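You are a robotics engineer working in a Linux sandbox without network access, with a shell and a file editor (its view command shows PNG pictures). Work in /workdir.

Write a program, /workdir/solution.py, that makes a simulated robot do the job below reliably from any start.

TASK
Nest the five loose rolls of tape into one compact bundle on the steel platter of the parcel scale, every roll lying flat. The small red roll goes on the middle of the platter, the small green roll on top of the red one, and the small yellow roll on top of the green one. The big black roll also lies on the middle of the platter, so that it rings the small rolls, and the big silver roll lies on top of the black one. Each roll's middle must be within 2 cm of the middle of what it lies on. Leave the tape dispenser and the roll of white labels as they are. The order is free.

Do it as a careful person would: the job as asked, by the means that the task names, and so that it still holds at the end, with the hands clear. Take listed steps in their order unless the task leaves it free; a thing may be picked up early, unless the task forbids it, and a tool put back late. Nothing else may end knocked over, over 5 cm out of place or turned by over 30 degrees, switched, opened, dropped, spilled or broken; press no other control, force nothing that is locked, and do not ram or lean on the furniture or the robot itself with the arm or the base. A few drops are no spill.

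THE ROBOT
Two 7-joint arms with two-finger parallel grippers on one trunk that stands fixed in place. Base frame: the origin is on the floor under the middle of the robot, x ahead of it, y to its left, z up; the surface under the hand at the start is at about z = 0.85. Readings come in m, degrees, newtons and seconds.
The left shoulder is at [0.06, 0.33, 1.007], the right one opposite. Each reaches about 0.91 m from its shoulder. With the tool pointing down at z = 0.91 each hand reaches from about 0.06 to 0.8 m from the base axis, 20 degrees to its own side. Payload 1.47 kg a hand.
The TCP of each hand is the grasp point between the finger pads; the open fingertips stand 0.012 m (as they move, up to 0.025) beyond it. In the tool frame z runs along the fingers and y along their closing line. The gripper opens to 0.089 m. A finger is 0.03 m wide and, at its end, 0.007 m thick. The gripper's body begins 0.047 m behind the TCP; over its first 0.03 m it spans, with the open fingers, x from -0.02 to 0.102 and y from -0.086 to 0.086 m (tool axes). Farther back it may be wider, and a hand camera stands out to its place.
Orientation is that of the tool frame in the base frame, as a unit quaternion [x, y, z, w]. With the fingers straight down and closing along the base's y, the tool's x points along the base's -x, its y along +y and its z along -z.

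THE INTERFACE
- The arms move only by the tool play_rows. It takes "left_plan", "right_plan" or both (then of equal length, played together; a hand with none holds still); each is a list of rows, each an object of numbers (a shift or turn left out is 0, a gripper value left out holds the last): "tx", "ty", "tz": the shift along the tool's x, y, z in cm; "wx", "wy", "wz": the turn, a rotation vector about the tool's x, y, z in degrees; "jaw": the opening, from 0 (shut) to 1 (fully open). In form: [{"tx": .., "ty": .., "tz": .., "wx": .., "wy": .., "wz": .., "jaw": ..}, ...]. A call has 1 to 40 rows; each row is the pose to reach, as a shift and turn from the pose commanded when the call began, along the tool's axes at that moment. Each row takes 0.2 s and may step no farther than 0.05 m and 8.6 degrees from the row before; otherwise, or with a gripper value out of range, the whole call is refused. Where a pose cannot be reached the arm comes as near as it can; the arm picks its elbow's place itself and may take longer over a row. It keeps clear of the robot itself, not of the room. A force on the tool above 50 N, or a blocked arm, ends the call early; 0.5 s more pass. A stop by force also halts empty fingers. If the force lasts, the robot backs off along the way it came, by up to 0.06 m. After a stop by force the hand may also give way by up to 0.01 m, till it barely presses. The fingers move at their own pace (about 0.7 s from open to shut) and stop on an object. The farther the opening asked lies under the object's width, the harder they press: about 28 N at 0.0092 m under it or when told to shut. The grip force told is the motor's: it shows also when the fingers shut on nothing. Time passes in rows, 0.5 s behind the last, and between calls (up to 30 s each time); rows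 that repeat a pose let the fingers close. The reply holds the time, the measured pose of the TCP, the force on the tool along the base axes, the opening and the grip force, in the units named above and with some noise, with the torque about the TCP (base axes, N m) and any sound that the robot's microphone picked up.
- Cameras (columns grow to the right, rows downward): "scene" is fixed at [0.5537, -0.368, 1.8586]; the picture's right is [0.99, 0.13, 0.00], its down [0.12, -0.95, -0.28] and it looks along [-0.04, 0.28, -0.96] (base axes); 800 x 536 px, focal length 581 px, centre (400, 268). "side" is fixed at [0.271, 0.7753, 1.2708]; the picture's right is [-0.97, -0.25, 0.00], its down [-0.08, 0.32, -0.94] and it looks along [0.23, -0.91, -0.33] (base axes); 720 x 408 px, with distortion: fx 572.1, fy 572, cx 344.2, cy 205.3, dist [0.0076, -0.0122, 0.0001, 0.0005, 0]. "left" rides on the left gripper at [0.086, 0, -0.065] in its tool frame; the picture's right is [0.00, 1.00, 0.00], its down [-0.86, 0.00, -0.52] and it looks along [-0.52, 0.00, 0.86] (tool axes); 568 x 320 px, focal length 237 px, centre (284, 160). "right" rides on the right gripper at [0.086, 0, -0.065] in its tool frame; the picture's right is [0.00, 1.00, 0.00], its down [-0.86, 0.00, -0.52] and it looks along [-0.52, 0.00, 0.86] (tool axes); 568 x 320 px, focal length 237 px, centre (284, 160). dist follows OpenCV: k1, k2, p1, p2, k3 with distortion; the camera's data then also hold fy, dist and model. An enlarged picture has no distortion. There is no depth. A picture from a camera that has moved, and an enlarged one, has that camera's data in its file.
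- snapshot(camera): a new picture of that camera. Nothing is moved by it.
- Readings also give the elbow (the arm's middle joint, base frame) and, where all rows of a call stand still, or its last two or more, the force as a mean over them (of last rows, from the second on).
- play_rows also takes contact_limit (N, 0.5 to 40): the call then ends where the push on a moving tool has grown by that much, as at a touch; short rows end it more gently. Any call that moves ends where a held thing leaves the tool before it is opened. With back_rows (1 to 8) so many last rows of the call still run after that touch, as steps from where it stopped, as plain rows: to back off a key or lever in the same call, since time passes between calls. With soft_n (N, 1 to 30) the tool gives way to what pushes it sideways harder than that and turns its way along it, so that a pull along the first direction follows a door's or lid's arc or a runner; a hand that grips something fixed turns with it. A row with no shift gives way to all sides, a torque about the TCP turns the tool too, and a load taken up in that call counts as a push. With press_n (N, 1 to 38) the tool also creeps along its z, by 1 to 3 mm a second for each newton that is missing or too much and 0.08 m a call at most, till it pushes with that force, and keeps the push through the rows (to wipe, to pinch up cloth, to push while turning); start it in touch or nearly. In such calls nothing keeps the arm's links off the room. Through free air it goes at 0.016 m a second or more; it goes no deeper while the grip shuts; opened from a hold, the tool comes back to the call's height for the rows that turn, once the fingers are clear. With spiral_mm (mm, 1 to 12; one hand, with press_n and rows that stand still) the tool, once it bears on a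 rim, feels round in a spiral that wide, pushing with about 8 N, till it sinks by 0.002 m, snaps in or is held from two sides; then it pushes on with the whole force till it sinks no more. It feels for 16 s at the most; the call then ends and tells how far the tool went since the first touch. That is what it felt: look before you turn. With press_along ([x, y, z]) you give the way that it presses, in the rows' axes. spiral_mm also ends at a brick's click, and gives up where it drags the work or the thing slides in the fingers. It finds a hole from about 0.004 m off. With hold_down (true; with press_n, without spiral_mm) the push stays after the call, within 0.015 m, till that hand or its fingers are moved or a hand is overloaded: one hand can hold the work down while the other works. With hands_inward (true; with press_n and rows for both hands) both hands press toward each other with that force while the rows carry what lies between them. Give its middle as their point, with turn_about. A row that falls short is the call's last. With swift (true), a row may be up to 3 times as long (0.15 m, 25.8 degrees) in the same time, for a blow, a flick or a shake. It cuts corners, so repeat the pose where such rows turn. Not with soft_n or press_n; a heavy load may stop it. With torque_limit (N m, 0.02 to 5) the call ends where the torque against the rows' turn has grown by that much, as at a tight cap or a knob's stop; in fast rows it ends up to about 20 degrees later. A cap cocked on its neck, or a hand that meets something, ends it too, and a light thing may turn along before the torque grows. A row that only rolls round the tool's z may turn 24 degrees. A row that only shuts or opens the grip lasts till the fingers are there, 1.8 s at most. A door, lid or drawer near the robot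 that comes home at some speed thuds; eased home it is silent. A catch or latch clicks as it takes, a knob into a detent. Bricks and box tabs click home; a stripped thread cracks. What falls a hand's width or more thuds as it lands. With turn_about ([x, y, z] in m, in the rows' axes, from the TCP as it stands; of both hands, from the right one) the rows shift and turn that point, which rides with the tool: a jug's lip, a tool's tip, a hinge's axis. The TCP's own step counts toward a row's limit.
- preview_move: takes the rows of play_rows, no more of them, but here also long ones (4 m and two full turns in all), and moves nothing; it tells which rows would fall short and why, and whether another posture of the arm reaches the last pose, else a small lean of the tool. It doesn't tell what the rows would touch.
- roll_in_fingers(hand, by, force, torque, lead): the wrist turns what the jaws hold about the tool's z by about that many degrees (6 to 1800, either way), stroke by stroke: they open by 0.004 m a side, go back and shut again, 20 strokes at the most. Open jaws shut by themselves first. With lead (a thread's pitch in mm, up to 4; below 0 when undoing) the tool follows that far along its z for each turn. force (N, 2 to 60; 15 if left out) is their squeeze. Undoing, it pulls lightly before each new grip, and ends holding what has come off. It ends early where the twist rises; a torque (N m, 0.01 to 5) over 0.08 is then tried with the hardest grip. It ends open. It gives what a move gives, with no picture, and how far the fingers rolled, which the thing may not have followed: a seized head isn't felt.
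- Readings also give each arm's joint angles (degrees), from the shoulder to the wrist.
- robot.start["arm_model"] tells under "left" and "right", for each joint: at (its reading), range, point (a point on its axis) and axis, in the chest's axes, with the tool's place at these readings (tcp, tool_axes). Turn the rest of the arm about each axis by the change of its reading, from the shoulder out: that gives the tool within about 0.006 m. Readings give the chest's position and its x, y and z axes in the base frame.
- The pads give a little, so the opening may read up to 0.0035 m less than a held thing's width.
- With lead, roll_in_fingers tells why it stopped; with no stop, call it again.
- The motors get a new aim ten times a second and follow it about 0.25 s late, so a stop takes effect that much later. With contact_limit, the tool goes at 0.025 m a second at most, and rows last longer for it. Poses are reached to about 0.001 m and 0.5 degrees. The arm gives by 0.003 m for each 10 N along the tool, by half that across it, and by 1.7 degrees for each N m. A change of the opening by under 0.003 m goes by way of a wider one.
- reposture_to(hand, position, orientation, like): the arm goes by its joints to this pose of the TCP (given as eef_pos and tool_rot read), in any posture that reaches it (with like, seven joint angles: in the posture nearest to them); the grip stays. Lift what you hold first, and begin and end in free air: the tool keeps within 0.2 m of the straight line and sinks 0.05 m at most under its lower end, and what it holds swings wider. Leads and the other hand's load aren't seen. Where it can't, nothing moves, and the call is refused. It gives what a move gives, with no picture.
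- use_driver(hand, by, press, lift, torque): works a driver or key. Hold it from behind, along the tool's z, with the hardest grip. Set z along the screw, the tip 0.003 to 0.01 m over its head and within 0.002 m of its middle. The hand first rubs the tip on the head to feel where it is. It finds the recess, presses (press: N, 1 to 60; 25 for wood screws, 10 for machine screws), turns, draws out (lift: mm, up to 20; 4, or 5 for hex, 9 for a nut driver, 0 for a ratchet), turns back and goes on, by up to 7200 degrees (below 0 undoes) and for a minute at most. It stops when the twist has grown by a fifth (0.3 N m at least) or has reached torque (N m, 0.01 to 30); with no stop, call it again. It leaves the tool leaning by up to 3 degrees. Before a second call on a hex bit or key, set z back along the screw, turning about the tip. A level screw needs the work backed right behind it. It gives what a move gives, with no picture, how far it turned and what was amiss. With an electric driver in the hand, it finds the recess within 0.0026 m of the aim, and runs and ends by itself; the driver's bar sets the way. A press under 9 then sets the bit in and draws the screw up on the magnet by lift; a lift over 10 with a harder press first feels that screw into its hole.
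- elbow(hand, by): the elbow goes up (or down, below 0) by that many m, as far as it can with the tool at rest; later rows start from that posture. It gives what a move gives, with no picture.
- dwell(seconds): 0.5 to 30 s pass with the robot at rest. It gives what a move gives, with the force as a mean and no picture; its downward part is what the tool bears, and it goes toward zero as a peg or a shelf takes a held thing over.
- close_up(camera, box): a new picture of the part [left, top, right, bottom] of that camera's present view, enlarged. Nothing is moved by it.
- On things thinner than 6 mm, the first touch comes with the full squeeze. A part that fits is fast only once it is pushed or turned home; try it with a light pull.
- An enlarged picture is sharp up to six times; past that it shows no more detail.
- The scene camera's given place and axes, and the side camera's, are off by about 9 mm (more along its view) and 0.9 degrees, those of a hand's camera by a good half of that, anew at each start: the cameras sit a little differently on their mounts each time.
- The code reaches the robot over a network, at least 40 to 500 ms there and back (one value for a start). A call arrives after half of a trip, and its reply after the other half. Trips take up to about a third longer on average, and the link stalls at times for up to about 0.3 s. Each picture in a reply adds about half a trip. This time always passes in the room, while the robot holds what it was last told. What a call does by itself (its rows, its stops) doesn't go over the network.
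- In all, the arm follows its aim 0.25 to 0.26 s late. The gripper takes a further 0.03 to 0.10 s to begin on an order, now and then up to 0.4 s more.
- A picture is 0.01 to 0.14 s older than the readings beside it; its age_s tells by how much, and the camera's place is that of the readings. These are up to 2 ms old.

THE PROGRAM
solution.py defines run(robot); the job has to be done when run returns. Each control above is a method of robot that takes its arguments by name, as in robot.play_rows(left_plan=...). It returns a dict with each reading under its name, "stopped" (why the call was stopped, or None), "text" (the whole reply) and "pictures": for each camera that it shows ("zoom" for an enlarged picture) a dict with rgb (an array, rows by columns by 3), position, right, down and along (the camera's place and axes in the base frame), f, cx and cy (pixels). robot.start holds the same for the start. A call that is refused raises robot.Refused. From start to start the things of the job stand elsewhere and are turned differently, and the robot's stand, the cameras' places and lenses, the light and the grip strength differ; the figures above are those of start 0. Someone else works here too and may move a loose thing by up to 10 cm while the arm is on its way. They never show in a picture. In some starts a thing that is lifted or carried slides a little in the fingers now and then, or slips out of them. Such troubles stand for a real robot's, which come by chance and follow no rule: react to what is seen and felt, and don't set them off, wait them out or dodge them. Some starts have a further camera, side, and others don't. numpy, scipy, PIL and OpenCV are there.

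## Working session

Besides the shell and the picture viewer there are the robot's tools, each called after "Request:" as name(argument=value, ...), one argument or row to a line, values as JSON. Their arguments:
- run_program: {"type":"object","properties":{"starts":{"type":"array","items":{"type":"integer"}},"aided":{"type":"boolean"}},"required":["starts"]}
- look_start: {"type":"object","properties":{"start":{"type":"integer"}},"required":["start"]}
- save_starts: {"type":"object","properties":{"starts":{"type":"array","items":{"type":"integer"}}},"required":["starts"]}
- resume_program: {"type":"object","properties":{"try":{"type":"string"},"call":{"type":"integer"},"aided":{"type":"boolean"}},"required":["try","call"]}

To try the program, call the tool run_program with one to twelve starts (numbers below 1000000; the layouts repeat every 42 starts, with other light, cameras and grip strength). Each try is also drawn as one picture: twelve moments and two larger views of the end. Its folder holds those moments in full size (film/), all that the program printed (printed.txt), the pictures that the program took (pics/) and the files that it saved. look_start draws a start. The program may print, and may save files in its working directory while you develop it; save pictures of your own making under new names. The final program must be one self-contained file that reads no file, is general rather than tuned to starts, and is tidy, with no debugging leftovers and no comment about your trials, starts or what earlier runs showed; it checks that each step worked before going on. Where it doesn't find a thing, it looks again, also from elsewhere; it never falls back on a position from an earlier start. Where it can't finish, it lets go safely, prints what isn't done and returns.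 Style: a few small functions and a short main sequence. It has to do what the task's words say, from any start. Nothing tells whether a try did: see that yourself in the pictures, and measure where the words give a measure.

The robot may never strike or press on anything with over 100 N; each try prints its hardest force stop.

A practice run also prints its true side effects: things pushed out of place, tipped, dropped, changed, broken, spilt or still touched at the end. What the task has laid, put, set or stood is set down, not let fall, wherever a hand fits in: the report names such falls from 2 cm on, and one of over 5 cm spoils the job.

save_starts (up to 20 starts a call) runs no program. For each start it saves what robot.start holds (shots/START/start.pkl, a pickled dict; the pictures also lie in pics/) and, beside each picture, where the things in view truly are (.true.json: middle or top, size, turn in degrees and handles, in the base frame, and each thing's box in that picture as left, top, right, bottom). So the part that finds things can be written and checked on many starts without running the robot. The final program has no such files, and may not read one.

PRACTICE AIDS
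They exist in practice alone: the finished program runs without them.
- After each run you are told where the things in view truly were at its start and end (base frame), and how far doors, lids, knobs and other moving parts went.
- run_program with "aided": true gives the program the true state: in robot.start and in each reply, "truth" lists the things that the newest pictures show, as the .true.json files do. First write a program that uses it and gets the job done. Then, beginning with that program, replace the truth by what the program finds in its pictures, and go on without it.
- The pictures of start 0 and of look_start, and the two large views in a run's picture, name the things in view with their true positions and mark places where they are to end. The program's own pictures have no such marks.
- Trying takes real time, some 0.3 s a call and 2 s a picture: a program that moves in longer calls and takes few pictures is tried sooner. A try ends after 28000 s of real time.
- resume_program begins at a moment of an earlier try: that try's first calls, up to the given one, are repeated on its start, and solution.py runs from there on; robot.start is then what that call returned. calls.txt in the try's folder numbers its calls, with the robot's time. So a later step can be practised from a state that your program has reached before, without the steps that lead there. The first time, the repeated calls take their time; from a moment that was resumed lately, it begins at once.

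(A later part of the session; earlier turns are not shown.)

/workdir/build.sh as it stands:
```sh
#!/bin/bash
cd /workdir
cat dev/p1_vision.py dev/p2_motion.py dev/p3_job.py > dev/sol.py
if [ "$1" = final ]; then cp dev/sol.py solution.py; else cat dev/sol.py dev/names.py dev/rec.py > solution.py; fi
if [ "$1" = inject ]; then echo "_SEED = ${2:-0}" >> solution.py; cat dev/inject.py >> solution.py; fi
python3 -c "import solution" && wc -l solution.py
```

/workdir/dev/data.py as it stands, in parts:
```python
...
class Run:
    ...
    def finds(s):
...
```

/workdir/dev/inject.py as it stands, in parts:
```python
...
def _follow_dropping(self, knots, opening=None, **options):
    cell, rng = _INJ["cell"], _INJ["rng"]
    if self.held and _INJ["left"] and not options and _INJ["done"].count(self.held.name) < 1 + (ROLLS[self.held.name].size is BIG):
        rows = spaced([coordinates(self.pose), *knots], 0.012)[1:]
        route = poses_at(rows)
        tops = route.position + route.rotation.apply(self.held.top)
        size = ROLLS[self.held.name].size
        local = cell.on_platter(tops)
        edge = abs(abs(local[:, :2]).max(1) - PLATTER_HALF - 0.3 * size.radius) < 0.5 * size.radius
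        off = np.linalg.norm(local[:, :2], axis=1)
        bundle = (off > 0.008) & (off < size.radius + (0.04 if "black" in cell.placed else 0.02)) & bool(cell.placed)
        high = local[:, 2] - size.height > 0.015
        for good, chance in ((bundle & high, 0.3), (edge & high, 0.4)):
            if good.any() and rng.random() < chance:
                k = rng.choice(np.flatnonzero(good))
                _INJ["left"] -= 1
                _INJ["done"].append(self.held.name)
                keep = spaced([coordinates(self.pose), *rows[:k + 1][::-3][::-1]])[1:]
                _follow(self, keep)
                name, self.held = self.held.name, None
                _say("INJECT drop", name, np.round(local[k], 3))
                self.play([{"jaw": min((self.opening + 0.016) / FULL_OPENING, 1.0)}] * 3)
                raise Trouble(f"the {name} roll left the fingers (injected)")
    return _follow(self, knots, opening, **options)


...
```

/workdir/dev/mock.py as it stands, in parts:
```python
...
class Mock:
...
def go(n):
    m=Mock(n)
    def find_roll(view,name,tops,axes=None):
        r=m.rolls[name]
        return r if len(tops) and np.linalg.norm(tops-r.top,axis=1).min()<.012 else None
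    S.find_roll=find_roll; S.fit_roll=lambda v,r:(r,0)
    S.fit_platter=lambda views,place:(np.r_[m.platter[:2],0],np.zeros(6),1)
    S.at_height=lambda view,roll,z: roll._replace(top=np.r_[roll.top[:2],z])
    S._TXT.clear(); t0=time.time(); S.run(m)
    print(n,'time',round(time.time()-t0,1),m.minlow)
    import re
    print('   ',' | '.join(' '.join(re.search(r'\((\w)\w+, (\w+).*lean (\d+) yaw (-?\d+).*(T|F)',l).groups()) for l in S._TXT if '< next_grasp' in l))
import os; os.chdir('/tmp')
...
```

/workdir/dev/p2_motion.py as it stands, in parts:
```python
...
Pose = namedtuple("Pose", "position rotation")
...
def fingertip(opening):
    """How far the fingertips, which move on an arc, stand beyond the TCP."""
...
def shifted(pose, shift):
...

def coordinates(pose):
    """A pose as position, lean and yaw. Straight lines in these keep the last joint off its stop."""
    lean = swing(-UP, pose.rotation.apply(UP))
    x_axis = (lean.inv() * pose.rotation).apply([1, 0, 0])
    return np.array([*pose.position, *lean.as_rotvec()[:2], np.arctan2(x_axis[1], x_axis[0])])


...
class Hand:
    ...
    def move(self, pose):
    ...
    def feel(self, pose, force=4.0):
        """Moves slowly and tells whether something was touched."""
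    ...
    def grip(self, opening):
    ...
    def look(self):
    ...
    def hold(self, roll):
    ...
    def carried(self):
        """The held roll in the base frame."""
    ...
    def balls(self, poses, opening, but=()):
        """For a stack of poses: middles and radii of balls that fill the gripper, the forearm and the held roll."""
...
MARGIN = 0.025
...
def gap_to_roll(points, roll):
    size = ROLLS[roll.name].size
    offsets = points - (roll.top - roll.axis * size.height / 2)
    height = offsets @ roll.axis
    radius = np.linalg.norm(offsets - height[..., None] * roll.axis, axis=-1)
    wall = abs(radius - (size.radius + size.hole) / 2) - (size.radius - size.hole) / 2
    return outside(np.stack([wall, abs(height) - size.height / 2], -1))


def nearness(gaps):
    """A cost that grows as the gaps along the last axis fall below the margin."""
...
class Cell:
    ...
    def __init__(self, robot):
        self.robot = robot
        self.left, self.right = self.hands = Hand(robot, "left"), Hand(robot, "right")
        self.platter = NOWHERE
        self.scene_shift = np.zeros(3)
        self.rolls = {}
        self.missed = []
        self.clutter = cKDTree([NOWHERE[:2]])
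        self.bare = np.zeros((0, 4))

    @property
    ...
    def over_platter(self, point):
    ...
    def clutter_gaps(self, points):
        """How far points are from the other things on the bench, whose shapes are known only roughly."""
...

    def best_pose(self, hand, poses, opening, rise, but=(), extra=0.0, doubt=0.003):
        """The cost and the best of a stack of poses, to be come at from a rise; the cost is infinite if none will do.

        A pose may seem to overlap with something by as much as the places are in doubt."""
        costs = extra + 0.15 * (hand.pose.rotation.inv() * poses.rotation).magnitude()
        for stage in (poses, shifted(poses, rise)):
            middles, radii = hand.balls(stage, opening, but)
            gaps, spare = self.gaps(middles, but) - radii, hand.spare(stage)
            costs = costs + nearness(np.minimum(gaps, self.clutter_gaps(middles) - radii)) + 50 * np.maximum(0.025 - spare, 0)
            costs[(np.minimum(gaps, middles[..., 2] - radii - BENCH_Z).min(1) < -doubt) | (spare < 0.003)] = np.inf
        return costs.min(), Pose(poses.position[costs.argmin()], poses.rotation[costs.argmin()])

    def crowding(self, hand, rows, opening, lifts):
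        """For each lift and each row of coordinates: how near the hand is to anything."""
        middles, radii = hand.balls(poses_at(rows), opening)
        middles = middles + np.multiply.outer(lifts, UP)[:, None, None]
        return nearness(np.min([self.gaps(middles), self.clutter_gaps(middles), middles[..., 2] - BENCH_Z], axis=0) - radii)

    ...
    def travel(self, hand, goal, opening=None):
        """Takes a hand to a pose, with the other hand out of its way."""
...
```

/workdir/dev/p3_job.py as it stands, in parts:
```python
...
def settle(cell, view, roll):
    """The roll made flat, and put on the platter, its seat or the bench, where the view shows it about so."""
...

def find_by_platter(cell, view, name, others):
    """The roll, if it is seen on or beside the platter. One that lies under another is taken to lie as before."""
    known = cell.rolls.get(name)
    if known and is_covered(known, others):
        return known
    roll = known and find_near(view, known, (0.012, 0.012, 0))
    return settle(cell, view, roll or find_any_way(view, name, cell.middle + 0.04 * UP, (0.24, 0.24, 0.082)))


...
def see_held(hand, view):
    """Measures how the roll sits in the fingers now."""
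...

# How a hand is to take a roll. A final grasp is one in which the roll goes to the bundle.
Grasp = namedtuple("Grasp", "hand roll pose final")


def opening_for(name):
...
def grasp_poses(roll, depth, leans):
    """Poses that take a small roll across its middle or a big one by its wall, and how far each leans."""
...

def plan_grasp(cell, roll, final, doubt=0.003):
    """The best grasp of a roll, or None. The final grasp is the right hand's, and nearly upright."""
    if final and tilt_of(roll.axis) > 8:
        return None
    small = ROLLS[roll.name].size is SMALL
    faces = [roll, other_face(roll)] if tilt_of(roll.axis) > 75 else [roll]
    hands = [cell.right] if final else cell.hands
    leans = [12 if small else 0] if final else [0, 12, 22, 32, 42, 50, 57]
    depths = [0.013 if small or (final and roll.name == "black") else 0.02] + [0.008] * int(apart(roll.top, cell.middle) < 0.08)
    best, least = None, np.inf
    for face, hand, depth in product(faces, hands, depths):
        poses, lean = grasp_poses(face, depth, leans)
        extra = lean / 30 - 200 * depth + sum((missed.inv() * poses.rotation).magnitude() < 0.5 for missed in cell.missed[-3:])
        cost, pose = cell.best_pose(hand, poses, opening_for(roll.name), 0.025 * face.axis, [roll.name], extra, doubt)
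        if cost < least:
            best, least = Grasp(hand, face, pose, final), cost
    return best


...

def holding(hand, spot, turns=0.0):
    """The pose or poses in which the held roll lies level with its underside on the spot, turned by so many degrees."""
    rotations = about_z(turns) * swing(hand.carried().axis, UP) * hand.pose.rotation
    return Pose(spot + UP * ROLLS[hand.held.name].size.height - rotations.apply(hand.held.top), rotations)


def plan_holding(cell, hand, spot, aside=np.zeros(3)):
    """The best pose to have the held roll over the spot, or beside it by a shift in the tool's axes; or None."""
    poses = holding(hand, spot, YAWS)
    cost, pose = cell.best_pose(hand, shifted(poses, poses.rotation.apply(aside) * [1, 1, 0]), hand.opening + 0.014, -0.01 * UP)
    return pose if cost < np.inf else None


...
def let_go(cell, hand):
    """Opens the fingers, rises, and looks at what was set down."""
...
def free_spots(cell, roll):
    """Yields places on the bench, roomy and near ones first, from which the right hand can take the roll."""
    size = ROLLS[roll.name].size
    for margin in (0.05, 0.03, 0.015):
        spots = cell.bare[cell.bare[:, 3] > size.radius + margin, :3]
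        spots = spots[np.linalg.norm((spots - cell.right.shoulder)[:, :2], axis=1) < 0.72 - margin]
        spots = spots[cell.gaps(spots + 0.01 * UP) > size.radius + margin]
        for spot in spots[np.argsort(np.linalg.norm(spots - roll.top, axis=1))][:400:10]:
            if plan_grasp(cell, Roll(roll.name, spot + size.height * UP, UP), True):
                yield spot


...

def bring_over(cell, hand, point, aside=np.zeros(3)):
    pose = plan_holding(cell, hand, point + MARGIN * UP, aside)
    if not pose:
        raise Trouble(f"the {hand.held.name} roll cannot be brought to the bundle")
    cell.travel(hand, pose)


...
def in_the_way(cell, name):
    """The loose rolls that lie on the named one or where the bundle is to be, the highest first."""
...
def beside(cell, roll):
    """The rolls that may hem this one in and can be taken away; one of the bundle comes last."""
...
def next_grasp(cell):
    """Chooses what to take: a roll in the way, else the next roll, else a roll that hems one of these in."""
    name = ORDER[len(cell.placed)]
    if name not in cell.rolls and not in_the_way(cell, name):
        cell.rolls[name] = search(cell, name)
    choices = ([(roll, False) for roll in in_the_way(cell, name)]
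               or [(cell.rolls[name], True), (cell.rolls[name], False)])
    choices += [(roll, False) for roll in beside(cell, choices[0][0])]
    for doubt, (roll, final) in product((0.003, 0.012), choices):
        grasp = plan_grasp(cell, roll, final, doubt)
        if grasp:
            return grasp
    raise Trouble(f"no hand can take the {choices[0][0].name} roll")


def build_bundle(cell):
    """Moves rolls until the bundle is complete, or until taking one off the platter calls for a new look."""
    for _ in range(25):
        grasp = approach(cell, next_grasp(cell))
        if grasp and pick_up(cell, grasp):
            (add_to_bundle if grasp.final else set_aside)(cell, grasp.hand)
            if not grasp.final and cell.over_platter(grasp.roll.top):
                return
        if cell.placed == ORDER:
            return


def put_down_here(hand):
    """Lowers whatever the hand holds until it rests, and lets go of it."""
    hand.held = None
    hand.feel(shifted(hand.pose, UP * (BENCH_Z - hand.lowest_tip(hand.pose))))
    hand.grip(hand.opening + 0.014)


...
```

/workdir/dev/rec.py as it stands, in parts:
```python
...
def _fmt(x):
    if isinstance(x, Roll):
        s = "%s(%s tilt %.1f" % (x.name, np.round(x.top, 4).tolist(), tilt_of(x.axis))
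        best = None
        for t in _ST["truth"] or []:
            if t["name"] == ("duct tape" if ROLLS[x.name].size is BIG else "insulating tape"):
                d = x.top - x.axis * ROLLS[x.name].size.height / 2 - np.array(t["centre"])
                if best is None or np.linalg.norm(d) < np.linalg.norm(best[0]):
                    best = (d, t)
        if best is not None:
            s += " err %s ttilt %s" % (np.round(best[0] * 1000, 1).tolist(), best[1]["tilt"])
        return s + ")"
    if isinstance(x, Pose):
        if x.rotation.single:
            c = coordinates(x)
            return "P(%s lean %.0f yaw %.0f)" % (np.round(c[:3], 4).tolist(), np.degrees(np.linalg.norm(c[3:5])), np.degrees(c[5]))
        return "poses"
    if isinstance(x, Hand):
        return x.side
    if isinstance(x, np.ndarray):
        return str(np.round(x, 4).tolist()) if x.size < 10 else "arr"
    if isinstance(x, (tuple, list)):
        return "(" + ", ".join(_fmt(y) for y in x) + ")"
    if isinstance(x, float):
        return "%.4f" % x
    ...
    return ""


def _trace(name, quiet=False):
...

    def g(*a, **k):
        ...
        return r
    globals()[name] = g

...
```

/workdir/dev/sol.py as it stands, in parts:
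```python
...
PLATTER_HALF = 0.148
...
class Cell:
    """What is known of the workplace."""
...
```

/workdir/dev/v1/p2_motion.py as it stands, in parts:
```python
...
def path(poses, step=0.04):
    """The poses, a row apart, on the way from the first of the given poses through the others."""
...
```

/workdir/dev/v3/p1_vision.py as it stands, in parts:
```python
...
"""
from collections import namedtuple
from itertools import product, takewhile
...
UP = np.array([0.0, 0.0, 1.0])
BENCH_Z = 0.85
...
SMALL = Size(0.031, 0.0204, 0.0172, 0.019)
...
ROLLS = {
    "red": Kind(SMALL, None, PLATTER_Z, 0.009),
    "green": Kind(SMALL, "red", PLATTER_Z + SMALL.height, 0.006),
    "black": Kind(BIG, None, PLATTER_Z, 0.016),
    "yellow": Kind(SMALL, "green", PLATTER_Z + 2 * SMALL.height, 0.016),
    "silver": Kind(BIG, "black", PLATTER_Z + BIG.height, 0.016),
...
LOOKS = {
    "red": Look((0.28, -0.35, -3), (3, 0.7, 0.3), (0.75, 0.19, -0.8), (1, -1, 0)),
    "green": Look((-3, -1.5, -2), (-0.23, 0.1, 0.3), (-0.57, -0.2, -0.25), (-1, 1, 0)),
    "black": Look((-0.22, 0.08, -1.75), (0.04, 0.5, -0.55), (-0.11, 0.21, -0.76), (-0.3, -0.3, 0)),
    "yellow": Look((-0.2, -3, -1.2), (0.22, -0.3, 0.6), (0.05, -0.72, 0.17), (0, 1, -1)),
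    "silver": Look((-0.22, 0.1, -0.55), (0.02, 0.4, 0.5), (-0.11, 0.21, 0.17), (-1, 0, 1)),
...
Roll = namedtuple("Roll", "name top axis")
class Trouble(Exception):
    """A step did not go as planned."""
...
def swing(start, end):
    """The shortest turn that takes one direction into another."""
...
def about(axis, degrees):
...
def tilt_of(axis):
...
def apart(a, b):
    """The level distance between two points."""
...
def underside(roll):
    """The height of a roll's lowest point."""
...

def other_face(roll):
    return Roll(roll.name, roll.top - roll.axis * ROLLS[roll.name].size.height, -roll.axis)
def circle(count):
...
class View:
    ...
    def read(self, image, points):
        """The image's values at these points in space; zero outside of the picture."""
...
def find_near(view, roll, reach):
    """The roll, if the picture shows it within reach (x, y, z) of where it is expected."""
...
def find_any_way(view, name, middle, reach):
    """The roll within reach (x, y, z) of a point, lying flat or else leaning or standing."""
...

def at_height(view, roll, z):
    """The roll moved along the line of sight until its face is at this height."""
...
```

```bash
cd /workdir && mkdir -p dev/v3b && cp dev/p*.py dev/v3b/ && python3 - <<'E'
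def sub(s,a,b):
    assert s.count(a)==1,(s.count(a),a)
    return s.replace(a,b)
p='dev/p1_vision.py'; s=open(p).read()
s=sub(s,"from collections import namedtuple","from collections import Counter, namedtuple")
s=sub(s,'''def other_face(roll):''','''def middle_of(roll):
    return roll.top - roll.axis * ROLLS[roll.name].size.height / 2


def other_face(roll):''')
s=sub(s,'''def at_height(view, roll, z):''','''def is_scuffed(view, roll):
    """Whether the upper face of a flat roll has a grey spot at its rim, which tells it from the lower face."""
    size = ROLLS[roll.name].size
    radii = np.linspace(size.core, size.radius, 12)[:, None, None]
    rings = view.read(view.rgb, roll.top + radii * circle(120)) @ LOOKS[roll.name].contrast
    rim = ndimage.uniform_filter1d(rings[8:10].mean(0) / np.maximum(rings[3:6].mean(0), 0.01), 3, mode="wrap")
    return rim.min() < 0.76 * np.median(rim)


def at_height(view, roll, z):''')
open(p,'w').write(s)

p='dev/p2_motion.py'; s=open(p).read()
s=sub(s,"offsets = points - (roll.top - roll.axis * size.height / 2)","offsets = points - middle_of(roll)")
a=s.index("    def best_pose("); b=s.index("    def crowding(")
s=s[:a]+'''    def costs(self, hand, poses, opening, rise, but=(), doubt=0.003):
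        """For a stack of poses, to be come at from a rise: how awkward each is; infinite if it will not do.

        A pose may seem to overlap with something by as much as the places are in doubt."""
        costs = 0.15 * (hand.pose.rotation.inv() * poses.rotation).magnitude()
        for stage in (poses, shifted(poses, rise)):
            middles, radii = hand.balls(stage, opening, but)
            gaps, spare = self.gaps(middles, but) - radii, hand.spare(stage)
            costs += nearness(np.minimum(gaps, self.clutter_gaps(middles) - radii)) + 50 * np.maximum(0.025 - spare, 0)
            costs[(np.minimum(gaps, middles[..., 2] - radii - BENCH_Z).min(1) < -doubt) | (spare < 0.003)] = np.inf
        return costs

'''+s[b:]
s=sub(s,'''def coordinates(pose):''','''def putting(point, place, rotation):
    """The pose or poses that put a point of the tool frame at a place."""
    return Pose(place - rotation.apply(point), rotation)


def cheapest(poses, costs):
    """Of a stack of poses, the one that costs least; None if none will do."""
    return Pose(poses.position[costs.argmin()], poses.rotation[costs.argmin()]) if costs.min() < np.inf else None


def coordinates(pose):''')
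s=sub(s,'''        self.missed = []
''','''        self.missed = []
        self.scuffed = set()
        self.seen_upside_down = Counter()
''')
open(p,'w').write(s)

p='dev/p3_job.py'; s=open(p).read()
s=sub(s,'''# How a hand is to take a roll. A final grasp is one in which the roll goes to the bundle.
Grasp = namedtuple("Grasp", "hand roll pose final")
''','''# How a hand is to take a roll, and the step that follows: add_to_bundle, set_aside or turn_over.
Grasp = namedtuple("Grasp", "hand roll pose step")

# For turning a small roll over: a quarter turn about the closing line, and where its middle is held the second time.
QUARTER = about([0, -1, 0], 90)
SECOND_GRIP = np.array([0.008, 0, fingertip(2 * SMALL.radius) - 0.002])
''')
a=s.index("def plan_grasp("); b=s.index("def holding(")
s=s[:a]+'''def plan_grasp(cell, roll, step, doubt=0.003):
    """The best grasp of a roll for a step, or None. For the bundle it is the right hand's, and nearly upright."""
    if step is not set_aside and tilt_of(roll.axis) > 8 or step is turn_over and underside(roll) > BENCH_Z + 0.005:
        return None
    small, final, opening = ROLLS[roll.name].size is SMALL, step is add_to_bundle, opening_for(roll.name)
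    faces = [roll, other_face(roll)] if tilt_of(roll.axis) > 75 else [roll]
    leans = {add_to_bundle: [12 if small else 0], set_aside: [0, 12, 22, 32, 42, 50, 57], turn_over: [57]}[step]
    depths = [0.013 if small or (final and roll.name == "black") else 0.02] + [0.008] * int(apart(roll.top, cell.middle) < 0.08)
    best, least = None, np.inf
    for face, hand, depth in product(faces, [cell.right] if final else cell.hands, depths):
        poses, lean = grasp_poses(face, depth, leans)
        costs = cell.costs(hand, poses, opening, 0.025 * face.axis, [roll.name], doubt) + lean / 30 - 200 * depth
        costs += sum((missed.inv() * poses.rotation).magnitude() < 0.5 for missed in cell.missed[-3:])
        if step is turn_over:
            costs += cell.costs(hand, putting(SECOND_GRIP, middle_of(roll), poses.rotation * QUARTER), opening, 0.04 * UP, [roll.name])
        if costs.min() < least:
            best, least = Grasp(hand, face, cheapest(poses, costs), step), costs.min()
    return best


def note_face(cell, view, roll):
    """Notes whether a small roll that has slipped shows another face than at first."""
    if ROLLS[roll.name].size is SMALL and tilt_of(roll.axis) < 1:
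        if is_scuffed(view, roll):
            cell.scuffed.add(roll.name)
            del cell.seen_upside_down[roll.name]
        elif roll.name in cell.scuffed:
            cell.seen_upside_down[roll.name] += 1


def due_step(cell, name):
    return turn_over if 0 < cell.seen_upside_down[name] < 7 else add_to_bundle


def approach(cell, grasp):
    """Brings the hand over its grasp and looks. Returns the corrected grasp, or None if a new plan is needed."""
    hand, expected = grasp.hand, grasp.roll
    cell.travel(hand, shifted(grasp.pose, 0.04 * expected.axis + 0.035 * UP), opening_for(expected.name))
    view = hand.look()
    roll = find_near(view, expected, (0.04, 0.04, 0.01))
    if not roll:
        hand.move(shifted(hand.pose, 0.07 * UP))
        view = hand.look()
        roll = find_any_way(view, expected.name, expected.top + 0.016 * UP, (0.15, 0.15, 0.05))
    if not roll:
        raise Trouble(f"the {expected.name} roll is not where it was")
    roll = cell.rolls[roll.name] = settle(cell, view, roll)
    note_face(cell, view, roll)
    if (np.linalg.norm(roll.top - expected.top) < 0.01 and roll.axis @ expected.axis > 0.995
            and grasp.step in (set_aside, due_step(cell, roll.name))):
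        return grasp._replace(roll=roll, pose=shifted(grasp.pose, roll.top - expected.top))


def close_on(hand, roll):
    """Closes the fingers and tells whether they have the roll; if not, they open again."""
    hand.grip(0.0)
    low, high = (0.056, 0.066) if ROLLS[roll.name].size is SMALL else (0.016, 0.034)
    if low < hand.opening < high:
        hand.hold(roll)
    else:
        hand.grip(opening_for(roll.name))
    return bool(hand.held)


def pick_up(cell, grasp):
    """Feels its way down to the grasp, closes the fingers and lifts. Tells whether the hand has the roll."""
    hand, roll, pose, _ = grasp
    if any(hand.feel(shifted(pose, rise * roll.axis), 6) for rise in (0.025, 0.005, 0.0)) or not close_on(hand, roll):
        cell.missed.append(pose.rotation)
        hand.move(shifted(pose, 0.025 * roll.axis))
        return False
    del cell.rolls[roll.name]
    hand.move(shifted(hand.pose, MARGIN * UP))
    see_held(hand, hand.look())
    return True


'''+s[b:]
s=sub(s,"    return Pose(spot + UP * ROLLS[hand.held.name].size.height - rotations.apply(hand.held.top), rotations)","    return putting(hand.held.top, spot + UP * ROLLS[hand.held.name].size.height, rotations)")
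s=sub(s,'''    cost, pose = cell.best_pose(hand, shifted(poses, poses.rotation.apply(aside) * [1, 1, 0]), hand.opening + 0.014, -0.01 * UP)
    return pose if cost < np.inf else None
''','''    poses = shifted(poses, poses.rotation.apply(aside) * [1, 1, 0])
    return cheapest(poses, cell.costs(hand, poses, hand.opening + 0.014, -0.01 * UP))
''')
s=sub(s,'''from which the right hand can take the roll."""''','''from which the roll can be taken for its next step."""''')
s=sub(s,"spot + size.height * UP, UP), True):","spot + size.height * UP, UP), due_step(cell, roll.name)):")
s=sub(s,'''def bring_over(''','''def tip_onto_bench(hand, rotation):
    """Turns the held small roll about its middle, just over the bench, and lowers it till it rests."""
    middle = np.array([*middle_of(hand.carried())[:2], BENCH_Z + 0.048])
    for turn in (hand.pose.rotation, rotation):
        hand.move(putting(middle_of(hand.held), middle, turn))
    any(hand.feel(shifted(hand.pose, UP * (BENCH_Z + gap - underside(hand.carried())))) for gap in (0.004, -0.001, -0.006))


def turn_over(cell, hand):
    """Turns the held small roll over by two quarter turns; between them it stands on its edge in the open fingers."""
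    leaning = swing(hand.carried().axis, UP) * hand.pose.rotation
    tip_onto_bench(hand, leaning * QUARTER)
    roll, hand.held = other_face(hand.carried()), None
    roll = roll._replace(top=np.array([*roll.top[:2], BENCH_Z + SMALL.radius]))
    hand.grip(opening_for(roll.name))
    hand.move(putting(SECOND_GRIP, middle_of(roll), leaning))
    if not close_on(hand, roll):
        raise Trouble(f"the {roll.name} roll did not stay on its edge")
    tip_onto_bench(hand, leaning * QUARTER)
    let_go(cell, hand)
    del cell.seen_upside_down[roll.name]


def bring_over(''')
s=sub(s,'''    choices = ([(roll, False) for roll in in_the_way(cell, name)]
               or [(cell.rolls[name], True), (cell.rolls[name], False)])
    choices += [(roll, False) for roll in beside(cell, choices[0][0])]
    for doubt, (roll, final) in product((0.003, 0.012), choices):
        grasp = plan_grasp(cell, roll, final, doubt)
''','''    choices = ([(roll, set_aside) for roll in in_the_way(cell, name)]
               or [(cell.rolls[name], due_step(cell, name)), (cell.rolls[name], set_aside)])
    choices += [(roll, set_aside) for roll in beside(cell, choices[0][0])]
    for doubt, (roll, step) in product((0.003, 0.012), choices):
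        grasp = plan_grasp(cell, roll, step, doubt)
''')
s=sub(s,'''            (add_to_bundle if grasp.final else set_aside)(cell, grasp.hand)
            if not grasp.final and cell.over_platter(grasp.roll.top):
''','''            grasp.step(cell, grasp.hand)
            if grasp.step is set_aside and cell.over_platter(grasp.roll.top):
''')
open(p,'w').write(s)

p='dev/names.py'; s=open(p).read()
s=s.replace("put_down_here","put_down_here turn_over").replace("find_by_platter","find_by_platter is_scuffed"); open(p,'w').write(s)
p='dev/rec.py'; s=open(p).read()
s=sub(s,'''    if isinstance(x, Hand):''','''    if callable(x):
        return x.__name__
    if isinstance(x, Hand):''')
s=sub(s,"    globals()[name] = g","    g.__name__ = name\n    globals()[name] = g")
open(p,'w').write(s)
E
./build.sh; cat > dev/t_mark4.py <<'E'
import sys,glob; sys.path.insert(0,'dev')
from data import *
import collections; C=collections.Counter()
for d in sorted(glob.glob('runs/00[678]_*')+glob.glob('runs/010_*')):
    try: r=Run(d)
    except Exception as e: print(d,e); continue
    for f in r.finds():
        if f['ctx']=='approach' and f['name'] in('red','green','yellow') and f['tilt']<6 and (f['ttilt']<5 or f['ttilt']>175) and np.linalg.norm(f['err'])<15:
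            v=r.view(f['k']); roll=S.Roll(f['name'],f['top'],S.UP)
            sc=S.is_scuffed(v,roll); C[f['name'],f['ttilt']>90,bool(sc)]+=1
            if sc==(f['ttilt']>90): print(d,f)
print(sorted(C.items()))
E
python3 dev/t_mark4.py
```

```text
1234 solution.py
[(('green', False, True), 97), (('green', True, False), 4), (('red', False, True), 73), (('red', True, False), 5), (('yellow', False, True), 128), (('yellow', True, False), 6)]
```

```bash
cd /workdir && python3 - <<'E'
def sub(s,a,b):
    assert s.count(a)==1,(s.count(a),a)
    return s.replace(a,b)
p='dev/p3_job.py'; s=open(p).read()
s=sub(s,"    del cell.seen_upside_down[roll.name]\n\n\ndef bring_over","\n\ndef bring_over")
s=sub(s,'"""Notes whether a small roll that has slipped shows another face than at first."""','"""Notes whether a small roll shows another face than at first, as it may after a fall."""')
open(p,'w').write(s)
p='dev/inject.py'; s=open(p).read()
s=sub(s,"((bundle & high, 0.3), (edge & high, 0.4))","((bundle & high, 0.3), (edge & high, 0.4)) if _SEED < 100 else ((edge & high & (abs(local[:, :2]).max(1) > PLATTER_HALF + 0.006), 0.8 * (size is SMALL)),)")
open(p,'w').write(s)
p='dev/mock.py'; s=open(p).read()
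s=sub(s,"    S.at_height=","    S.is_scuffed=lambda v,r:True\n    S.at_height=")
s=s.replace("(T|F)',l)",", ([ast])\\w+\\) cpu',l)")
open(p,'w').write(s)
E
./build.sh && timeout 500 python3 dev/mock.py 16 0 2>&1 | tail; cat > dev/t_turn.py <<'E'
import sys; sys.path.insert(0,'dev'); sys.argv=sys.argv[:1]
exec(open('dev/mock.py').read())
for n in (0,1,16):
    m=Mock(n); c=S.Cell(m); c.platter=np.r_[m.platter[:2],0]
    print('platter',c.platter)
    for x in np.arange(0.85,0.2,-0.05):
        print('%.2f'%x,''.join((lambda g:' .  ' if not g else '%s%3d'%(g.hand.side[0],round(np.degrees(S.coordinates(g.pose)[5])/10)))(S.plan_grasp(c,S.Roll('red',np.array([x,y,.869]),S.UP),S.turn_over))+' ' for y in np.arange(0.4,-0.5,-0.06)))
E
python3 dev/t_turn.py
```

```text
1233 solution.py
All five rolls are nested on the platter.
sim 245.96483961282618 cpu 5.3
16 time 4.6 ['r 0', 'r 0', 'g 0', 'b 0', 'b 4', 'y 5', 's 0', 's -0']
    r red 0 0 s | r red 12 -20 a | r green 12 -0 a | l black 12 -0 s | r black 0 0 a | r yellow 12 90 a | l silver 0 0 s | r silver 0 0 a
All five rolls are nested on the platter.
sim 215.8934507507282 cpu 9.2
0 time 3.9 ['r 0', 'g 0', 'b 0', 'b 4', 'y 5', 's 0', 's -0']
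    r red 12 -0 a | r green 12 100 a | r black 50 30 s | r black 0 30 a | r yellow 12 30 a | l silver 0 0 s | r silver 0 0 a
platter [ 0.61 -0.27  0.  ]
0.85  .    .    .    .    .    .    .    .    .    .    .    .    .    .    .    .   
0.80  .    .    .    .    .    .    .    .    .    .    .    .    .    .    .    .   
0.75  .    .    .    .    .    .    .    .    .    .    .    .    .    .    .    .   
0.70  .    .    .    .    .    .    .    .    .    .    .    .    .    .    .    .   
0.65  .    .    .    .    .    .    .    .    .    .    .    .    .    .    .    .   
0.60 l -1 l -2 l -2 l -3  .    .    .    .    .    .    .    .    .    .    .    .   
0.55 l  2 l  2 l -2 l -3 l -3 l -4  .    .    .    .    .    .    .    .    .    .   
0.50 l  2 l  1 l -2 l -3 l -4 l -4 l -5 r  2  .    .    .    .    .    .    .    .   
0.45  .    .    .    .    .   l -4 l -5 r  2  .    .    .    .    .    .    .    .   
0.40  .    .    .    .    .   r  7 r  6 r  5  .    .    .    .    .    .    .    .   
0.35  .    .    .    .    .   r  7 r  7 l -6 l -7 l -7  .    .    .    .    .    .   
0.30  .    .    .    .   r  8 r  8 r  7  .   l -7 l -8  .    .    .    .    .    .   
0.25  .    .    .    .   r  8 r  8  .    .   l -8 l -8  .    .    .    .    .    .   
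platter [ 0.71 -0.17  0.  ]
0.85  .    .    .    .    .    .    .    .    .    .    .    .    .    .    .    .   
0.80  .    .    .    .    .    .    .    .    .    .    .    .    .    .    .    .   
0.75  .    .    .    .    .    .    .    .    .    .    .    .    .    .    .    .   
0.70  .    .    .    .    .    .    .    .    .    .    .    .    .    .    .    .   
0.65  .    .    .    .    .    .    .    .    .    .    .    .    .    .    .    .   
0.60 l -1 l -2 l -2 l -3  .    .    .    .    .    .    .    .    .    .   r -3  .   
0.55 l  2 l  2 l -2 l -3 l -3 l -1  .    .    .    .    .    .    .    .   r -2 r -3 
0.50 l  2 l -1 l -2 l -3 l -4 l -3  .   r  2  .    .    .    .    .   r  0 r -3 r -4 
0.45  .    .    .    .    .   l -3 r  6 l -6 r  5  .    .    .    .    .    .    .   
0.40  .    .    .    .    .   r  7 r  6 l -6 l -7  .    .    .    .    .    .    .   
0.35  .    .    .    .    .   r  7 r  7 l -6 l -7 l -4  .    .    .    .    .    .   
0.30  .    .    .    .   r  8 r  8 r  7  .   l -7 l -8  .    .    .    .    .    .   
0.25  .    .    .    .   r  8 r  8  .    .   l -8 l -8  .    .    .    .    .    .   
platter [ 0.51 -0.27  0.  ]
0.85  .    .    .    .    .    .    .    .    .    .    .    .    .    .    .    .   
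0.80  .    .    .    .    .    .    .    .    .    .    .    .    .    .    .    .   
0.75  .    .    .    .    .    .    .    .    .    .    .    .    .    .    .    .   
0.70  .    .    .    .    .    .    .    .    .    .    .    .    .    .    .    .   
0.65  .    .    .    .    .    .    .    .    .    .    .    .    .    .    .    .   
0.60 l -1 l -2 l -2 l -3  .    .    .    .    .    .    .    .    .    .    .    .   
0.55 l  2 l  2 l -2 l -3 l -3 l -4  .    .    .    .    .    .    .    .    .    .   
0.50 l  2 l -1 l -2 l -3 l -4 l -4 l -5 r  2  .    .    .    .    .    .    .    .   
0.45  .    .    .    .    .   l -4 l -5 l -3  .    .    .    .    .    .    .    .   
0.40  .    .    .    .    .   r  7 r  6 l -3  .    .    .    .    .    .    .    .   
0.35  .    .    .    .    .   r  7 r  7  .    .    .    .    .    .    .    .    .   
0.30  .    .    .    .   r  8 r  8 r  7  .    .    .    .    .    .    .    .    .   
0.25  .    .    .    .   r  8 r  8  .    .   l -8 l -8  .    .    .    .    .    .   
```

```bash
cd /workdir && python3 - <<'E'
def sub(s,a,b):
    assert s.count(a)==1,(s.count(a),a)
    return s.replace(a,b)
p='dev/p3_job.py'; s=open(p).read()
s=sub(s,'''[:400:10]:
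            if plan_grasp(cell, Roll(roll.name, spot + size.height * UP, UP), due_step(cell, roll.name)):
''','''[:1500:10]:
            tops = spot + size.height * UP + 0.012 * circle(3)
            if all(plan_grasp(cell, Roll(roll.name, top, UP), due_step(cell, roll.name)) for top in tops):
''')
open(p,'w').write(s)
E
./build.sh && timeout 500 python3 dev/mock.py 1 4 15 2>&1 | tail; ./build.sh inject 100
```

```text
1234 solution.py
1 time 6.5 ['r 0', 'g 0', 'g 0', 'b 0', 'b 4', 'y 0', 'y 5', 's 0', 's -0']
    r red 12 -0 a | l green 12 -10 s | r green 12 -20 a | l black 42 -0 s | r black 0 0 a | l yellow 0 0 s | r yellow 12 -0 a | l silver 12 -0 s | r silver 0 0 a
All five rolls are nested on the platter.
sim 281.164839612825 cpu 12.0
4 time 5.1 ['r 0', 'g 0', 'b 0', 'b 4', 'y 0', 'y 5', 's 0', 's -0']
    r red 12 -0 a | r green 12 -0 a | l black 32 -0 s | r black 0 0 a | l yellow 0 0 s | r yellow 12 -0 a | l silver 42 -20 s | r silver 0 0 a
All five rolls are nested on the platter.
sim 295.6362284749231 cpu 15.9
15 time 3.9 ['r 0', 'r 0', 'g 0', 'b 0', 'b 4', 'y 0', 'y 5', 's 0', 's -0']
    l red 0 -50 s | r red 12 -0 a | r green 12 -0 a | l black 22 -0 s | r black 0 0 a | l yellow 0 0 s | r yellow 12 -0 a | l silver 0 -50 s | r silver 0 0 a
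1278 solution.py
```

Request:
run_program(
  starts=[44,47,53,58],
  aided=true,
)

```text
start 44: the program ran to its end; ended at 351 s after 229 calls; force stops 0; side effects: insulating tape tipped; picture: runs/011_start44/film.png
truly, at the start (base frame, m): insulating tape middle [0.42, -0.064, 0.859], turned 25.0 degrees; parcel scale platter top [0.66, -0.17, 0.908], turned -90.0 degrees; insulating tape middle [0.51, 0.182, 0.859], turned 37.0 degrees; duct tape middle [0.633, 0.039, 0.874], turned -157.0 degrees; insulating tape middle [0.396, 0.28, 0.859], turned -157.0 degrees; duct tape middle [0.744, 0.391, 0.874], turned -154.0 degrees; parcel scale pan middle [0.66, -0.17, 0.904], slid to -0.0 (shut -0.002, open 0.012); tape dispenser middle [0.46, 0.5, 0.886], turned -80.0 degrees
truly, at the end (base frame, m): insulating tape middle [0.659, -0.173, 0.917], turned 153.0 degrees; parcel scale platter top [0.66, -0.17, 0.908], turned -90.0 degrees; insulating tape middle [0.659, -0.173, 0.936], turned 37.0 degrees; duct tape middle [0.66, -0.173, 0.932], turned -176.0 degrees; insulating tape middle [0.66, -0.174, 0.955], turned -30.0 degrees; duct tape middle [0.659, -0.175, 0.98], turned -153.0 degrees; tape dispenser middle [0.46, 0.5, 0.886], turned -80.0 degrees; carton middle [0.56, -0.75, 0.915], turned -87.0 degrees
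truly, parts that move: parcel scale pan slides from -2 (shut) to 12 (open) mm: -0 at the start, -0 to 0.4 on the way, 0.4 at the end; parcel scale tare button slides from 0 (shut) to 4 (open) mm: -0 at the start, -0 to -0 on the way, -0 at the end; parcel scale power switch turns from 0 (shut) to 90 (open) degrees: 90 at the start, 90 to 90 on the way, 90 at the end; packing bench top drawer slides from 0 (shut) to 382 (open) mm: 0 at the start, 0 to 0 on the way, 0 at the end; packing bench middle drawer slides from 0 (shut) to 382 (open) mm: 0 at the start, 0 to 0 on the way, 0 at the end
the red roll left the fingers (injected)
the yellow roll left the fingers (injected)
All five rolls are nested on the platter.
sim 350.4 cpu 19.4

start 47: the program ran to its end; ended at 470 s after 307 calls; force stops 0; side effects: none; picture: runs/011_start47/film.png
truly, at the start (base frame, m): insulating tape middle [0.435, -0.181, 0.859], turned -178.0 degrees; parcel scale platter top [0.71, -0.27, 0.908], turned -90.0 degrees; insulating tape middle [0.541, -0.042, 0.859], turned 60.0 degrees; duct tape middle [0.834, -0.045, 0.874], turned 173.0 degrees; insulating tape middle [0.438, -0.011, 0.859], turned 110.0 degrees; duct tape middle [0.635, 0.236, 0.874], turned -164.0 degrees; parcel scale pan middle [0.71, -0.27, 0.904], slid to -0.0 (shut -0.002, open 0.012)
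truly, at the end (base frame, m): insulating tape middle [0.712, -0.27, 0.917], turned 165.0 degrees; parcel scale platter top [0.71, -0.27, 0.908], turned -90.0 degrees; insulating tape middle [0.71, -0.27, 0.936], turned 59.0 degrees; duct tape middle [0.711, -0.272, 0.932], turned 119.0 degrees; insulating tape middle [0.712, -0.271, 0.955], turned 154.0 degrees; duct tape middle [0.712, -0.272, 0.98], turned -125.0 degrees; drive hub middle [0.49, 0.55, 0.869], turned 90.0 degrees; tape dispenser middle [0.51, 0.4, 0.886], turned -80.0 degrees; water strainer middle [0.48, 0.68, 0.882], turned 90.0 degrees
truly, parts that move: parcel scale pan slides from -2 (shut) to 12 (open) mm: -0 at the start, -0 to 0.4 on the way, 0.4 at the end; parcel scale tare button slides from 0 (shut) to 4 (open) mm: -0 at the start, -0 to -0 on the way, -0 at the end; parcel scale power switch turns from 0 (shut) to 90 (open) degrees: 90 at the start, 90 to 90 on the way, 90 at the end; packing bench top drawer slides from 0 (shut) to 382 (open) mm: 0 at the start, 0 to 0 on the way, 0 at the end; packing bench middle drawer slides from 0 (shut) to 382 (open) mm: 0 at the start, 0 to 0 on the way, 0 at the end
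the red roll left the fingers (injected)
the red roll left the fingers
the red roll left the fingers
the green roll left the fingers
the yellow roll left the fingers (injected)
the silver roll left the fingers
All five rolls are nested on the platter.
sim 470.2 cpu 30.3

start 53: the program ran to its end; ended at 505 s after 317 calls; force stops 0; side effects: none; picture: runs/011_start53/film.png
truly, at the start (base frame, m): insulating tape middle [0.62, -0.004, 0.859], turned -180.0 degrees; parcel scale platter top [0.61, -0.22, 0.908], turned -90.0 degrees; insulating tape middle [0.477, -0.017, 0.859], turned -156.0 degrees; duct tape middle [0.782, 0.285, 0.874], turned -131.0 degrees; insulating tape middle [0.425, 0.085, 0.859], turned -75.0 degrees; duct tape middle [0.558, 0.469, 0.874], turned 170.0 degrees; tape dispenser middle [0.41, 0.45, 0.886], turned -80.0 degrees; parcel scale pan middle [0.61, -0.22, 0.904], slid to -0.0 (shut -0.002, open 0.012); drive hub middle [0.39, 0.6, 0.869], turned 90.0 degrees; parcel scale power switch middle [0.767, -0.15, 1.025], turned to 90.0 degrees (shut 0.0, open 90.0)
truly, at the end (base frame, m): insulating tape middle [0.61, -0.221, 0.917], turned -81.0 degrees; parcel scale platter top [0.61, -0.22, 0.908], turned -90.0 degrees; insulating tape middle [0.611, -0.221, 0.936], turned -7.0 degrees; duct tape middle [0.609, -0.222, 0.932], turned -127.0 degrees; insulating tape middle [0.61, -0.222, 0.955], turned -75.0 degrees; duct tape middle [0.609, -0.222, 0.98], turned 165.0 degrees; tape dispenser middle [0.41, 0.45, 0.886], turned -80.0 degrees; drive hub middle [0.39, 0.6, 0.869], turned 90.0 degrees; water strainer middle [0.38, 0.73, 0.882], turned 90.0 degrees; carton middle [0.51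, -0.8, 0.915], turned -87.0 degrees
truly, parts that move: parcel scale pan slides from -2 (shut) to 12 (open) mm: -0 at the start, -0 to 0.4 on the way, 0.4 at the end; parcel scale power switch turns from 0 (shut) to 90 (open) degrees: 90 at the start, 90 to 90 on the way, 90 at the end; parcel scale tare button slides from 0 (shut) to 4 (open) mm: -0 at the start, -0 to -0 on the way, -0 at the end; label printer print button slides from 0 (shut) to 4 (open) mm: -0 at the start, -0 to -0 on the way, -0 at the end; label printer lid turns from 0 (shut) to 88 (open) degrees: -0 at the start, -0 to -0 on the way, -0 at the end; label printer label dial turns from 0 (shut) to 120 (open) degrees: 0 at the start, 0 to 0 on the way, 0 at the end; label printer power switch turns from 0 (shut) to 90 (open) degrees: 90 at the start, 90 to 90 on the way, 90 at the end
the red roll left the fingers (injected)
the red roll left the fingers
the green roll left the fingers (injected)
the black roll left the fingers
All five rolls are nested on the platter.
sim 505.3 cpu 25.9

start 58: the program ran to its end; ended at 586 s after 386 calls; force stops 0; side effects: none; picture: runs/011_start58/film.png
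truly, at the start (base frame, m): insulating tape middle [0.323, -0.365, 0.859], turned -159.0 degrees; parcel scale platter top [0.51, -0.27, 0.908], turned -90.0 degrees; insulating tape middle [0.349, 0.186, 0.859], turned 129.0 degrees; duct tape middle [0.755, 0.071, 0.874], turned -154.0 degrees; insulating tape middle [0.242, -0.052, 0.859], turned -17.0 degrees; duct tape middle [0.558, 0.294, 0.874], turned 71.0 degrees; parcel scale pan middle [0.51, -0.27, 0.904], slid to -0.0 (shut -0.002, open 0.012); parcel scale power switch middle [0.667, -0.2, 1.025], turned to 90.0 degrees (shut 0.0, open 90.0); tape dispenser middle [0.31, 0.4, 0.886], turned -80.0 degrees; parcel scale tare button middle [0.672, -0.345, 1.025], slid to -0.0 (shut 0.0, open 0.004)
truly, at the end (base frame, m): insulating tape middle [0.515, -0.267, 0.917], turned -165.0 degrees; parcel scale platter top [0.51, -0.27, 0.908], turned -90.0 degrees; insulating tape middle [0.516, -0.267, 0.936], turned -115.0 degrees; duct tape middle [0.521, -0.264, 0.932], turned 26.0 degrees; insulating tape middle [0.519, -0.264, 0.955], turned -17.0 degrees; duct tape middle [0.522, -0.261, 0.98], turned 69.0 degrees; drive hub middle [0.29, 0.55, 0.869], turned 90.0 degrees; tape dispenser middle [0.31, 0.4, 0.886], turned -80.0 degrees; water strainer middle [0.28, 0.68, 0.882], turned 90.0 degrees; parcel scale pan middle [0.51, -0.27, 0.904], slid to 0.0004 (shut -0.002, open 0.012); carton middle [0.41, -0.85, 0.915], turned -87.0 degrees
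truly, parts that move: parcel scale pan slides from -2 (shut) to 12 (open) mm: -0 at the start, -0 to 0.5 on the way, 0.4 at the end; parcel scale power switch turns from 0 (shut) to 90 (open) degrees: 90 at the start, 90 to 90 on the way, 90 at the end; parcel scale tare button slides from 0 (shut) to 4 (open) mm: -0 at the start, -0 to -0 on the way, -0 at the end
the red roll left the fingers (injected)
the green roll left the fingers (injected)
the green roll did not stay on its edge
the red roll has moved
the green roll has moved
the green roll has moved
the green roll has moved
All five rolls are nested on the platter.
sim 586.2 cpu 35.2
```

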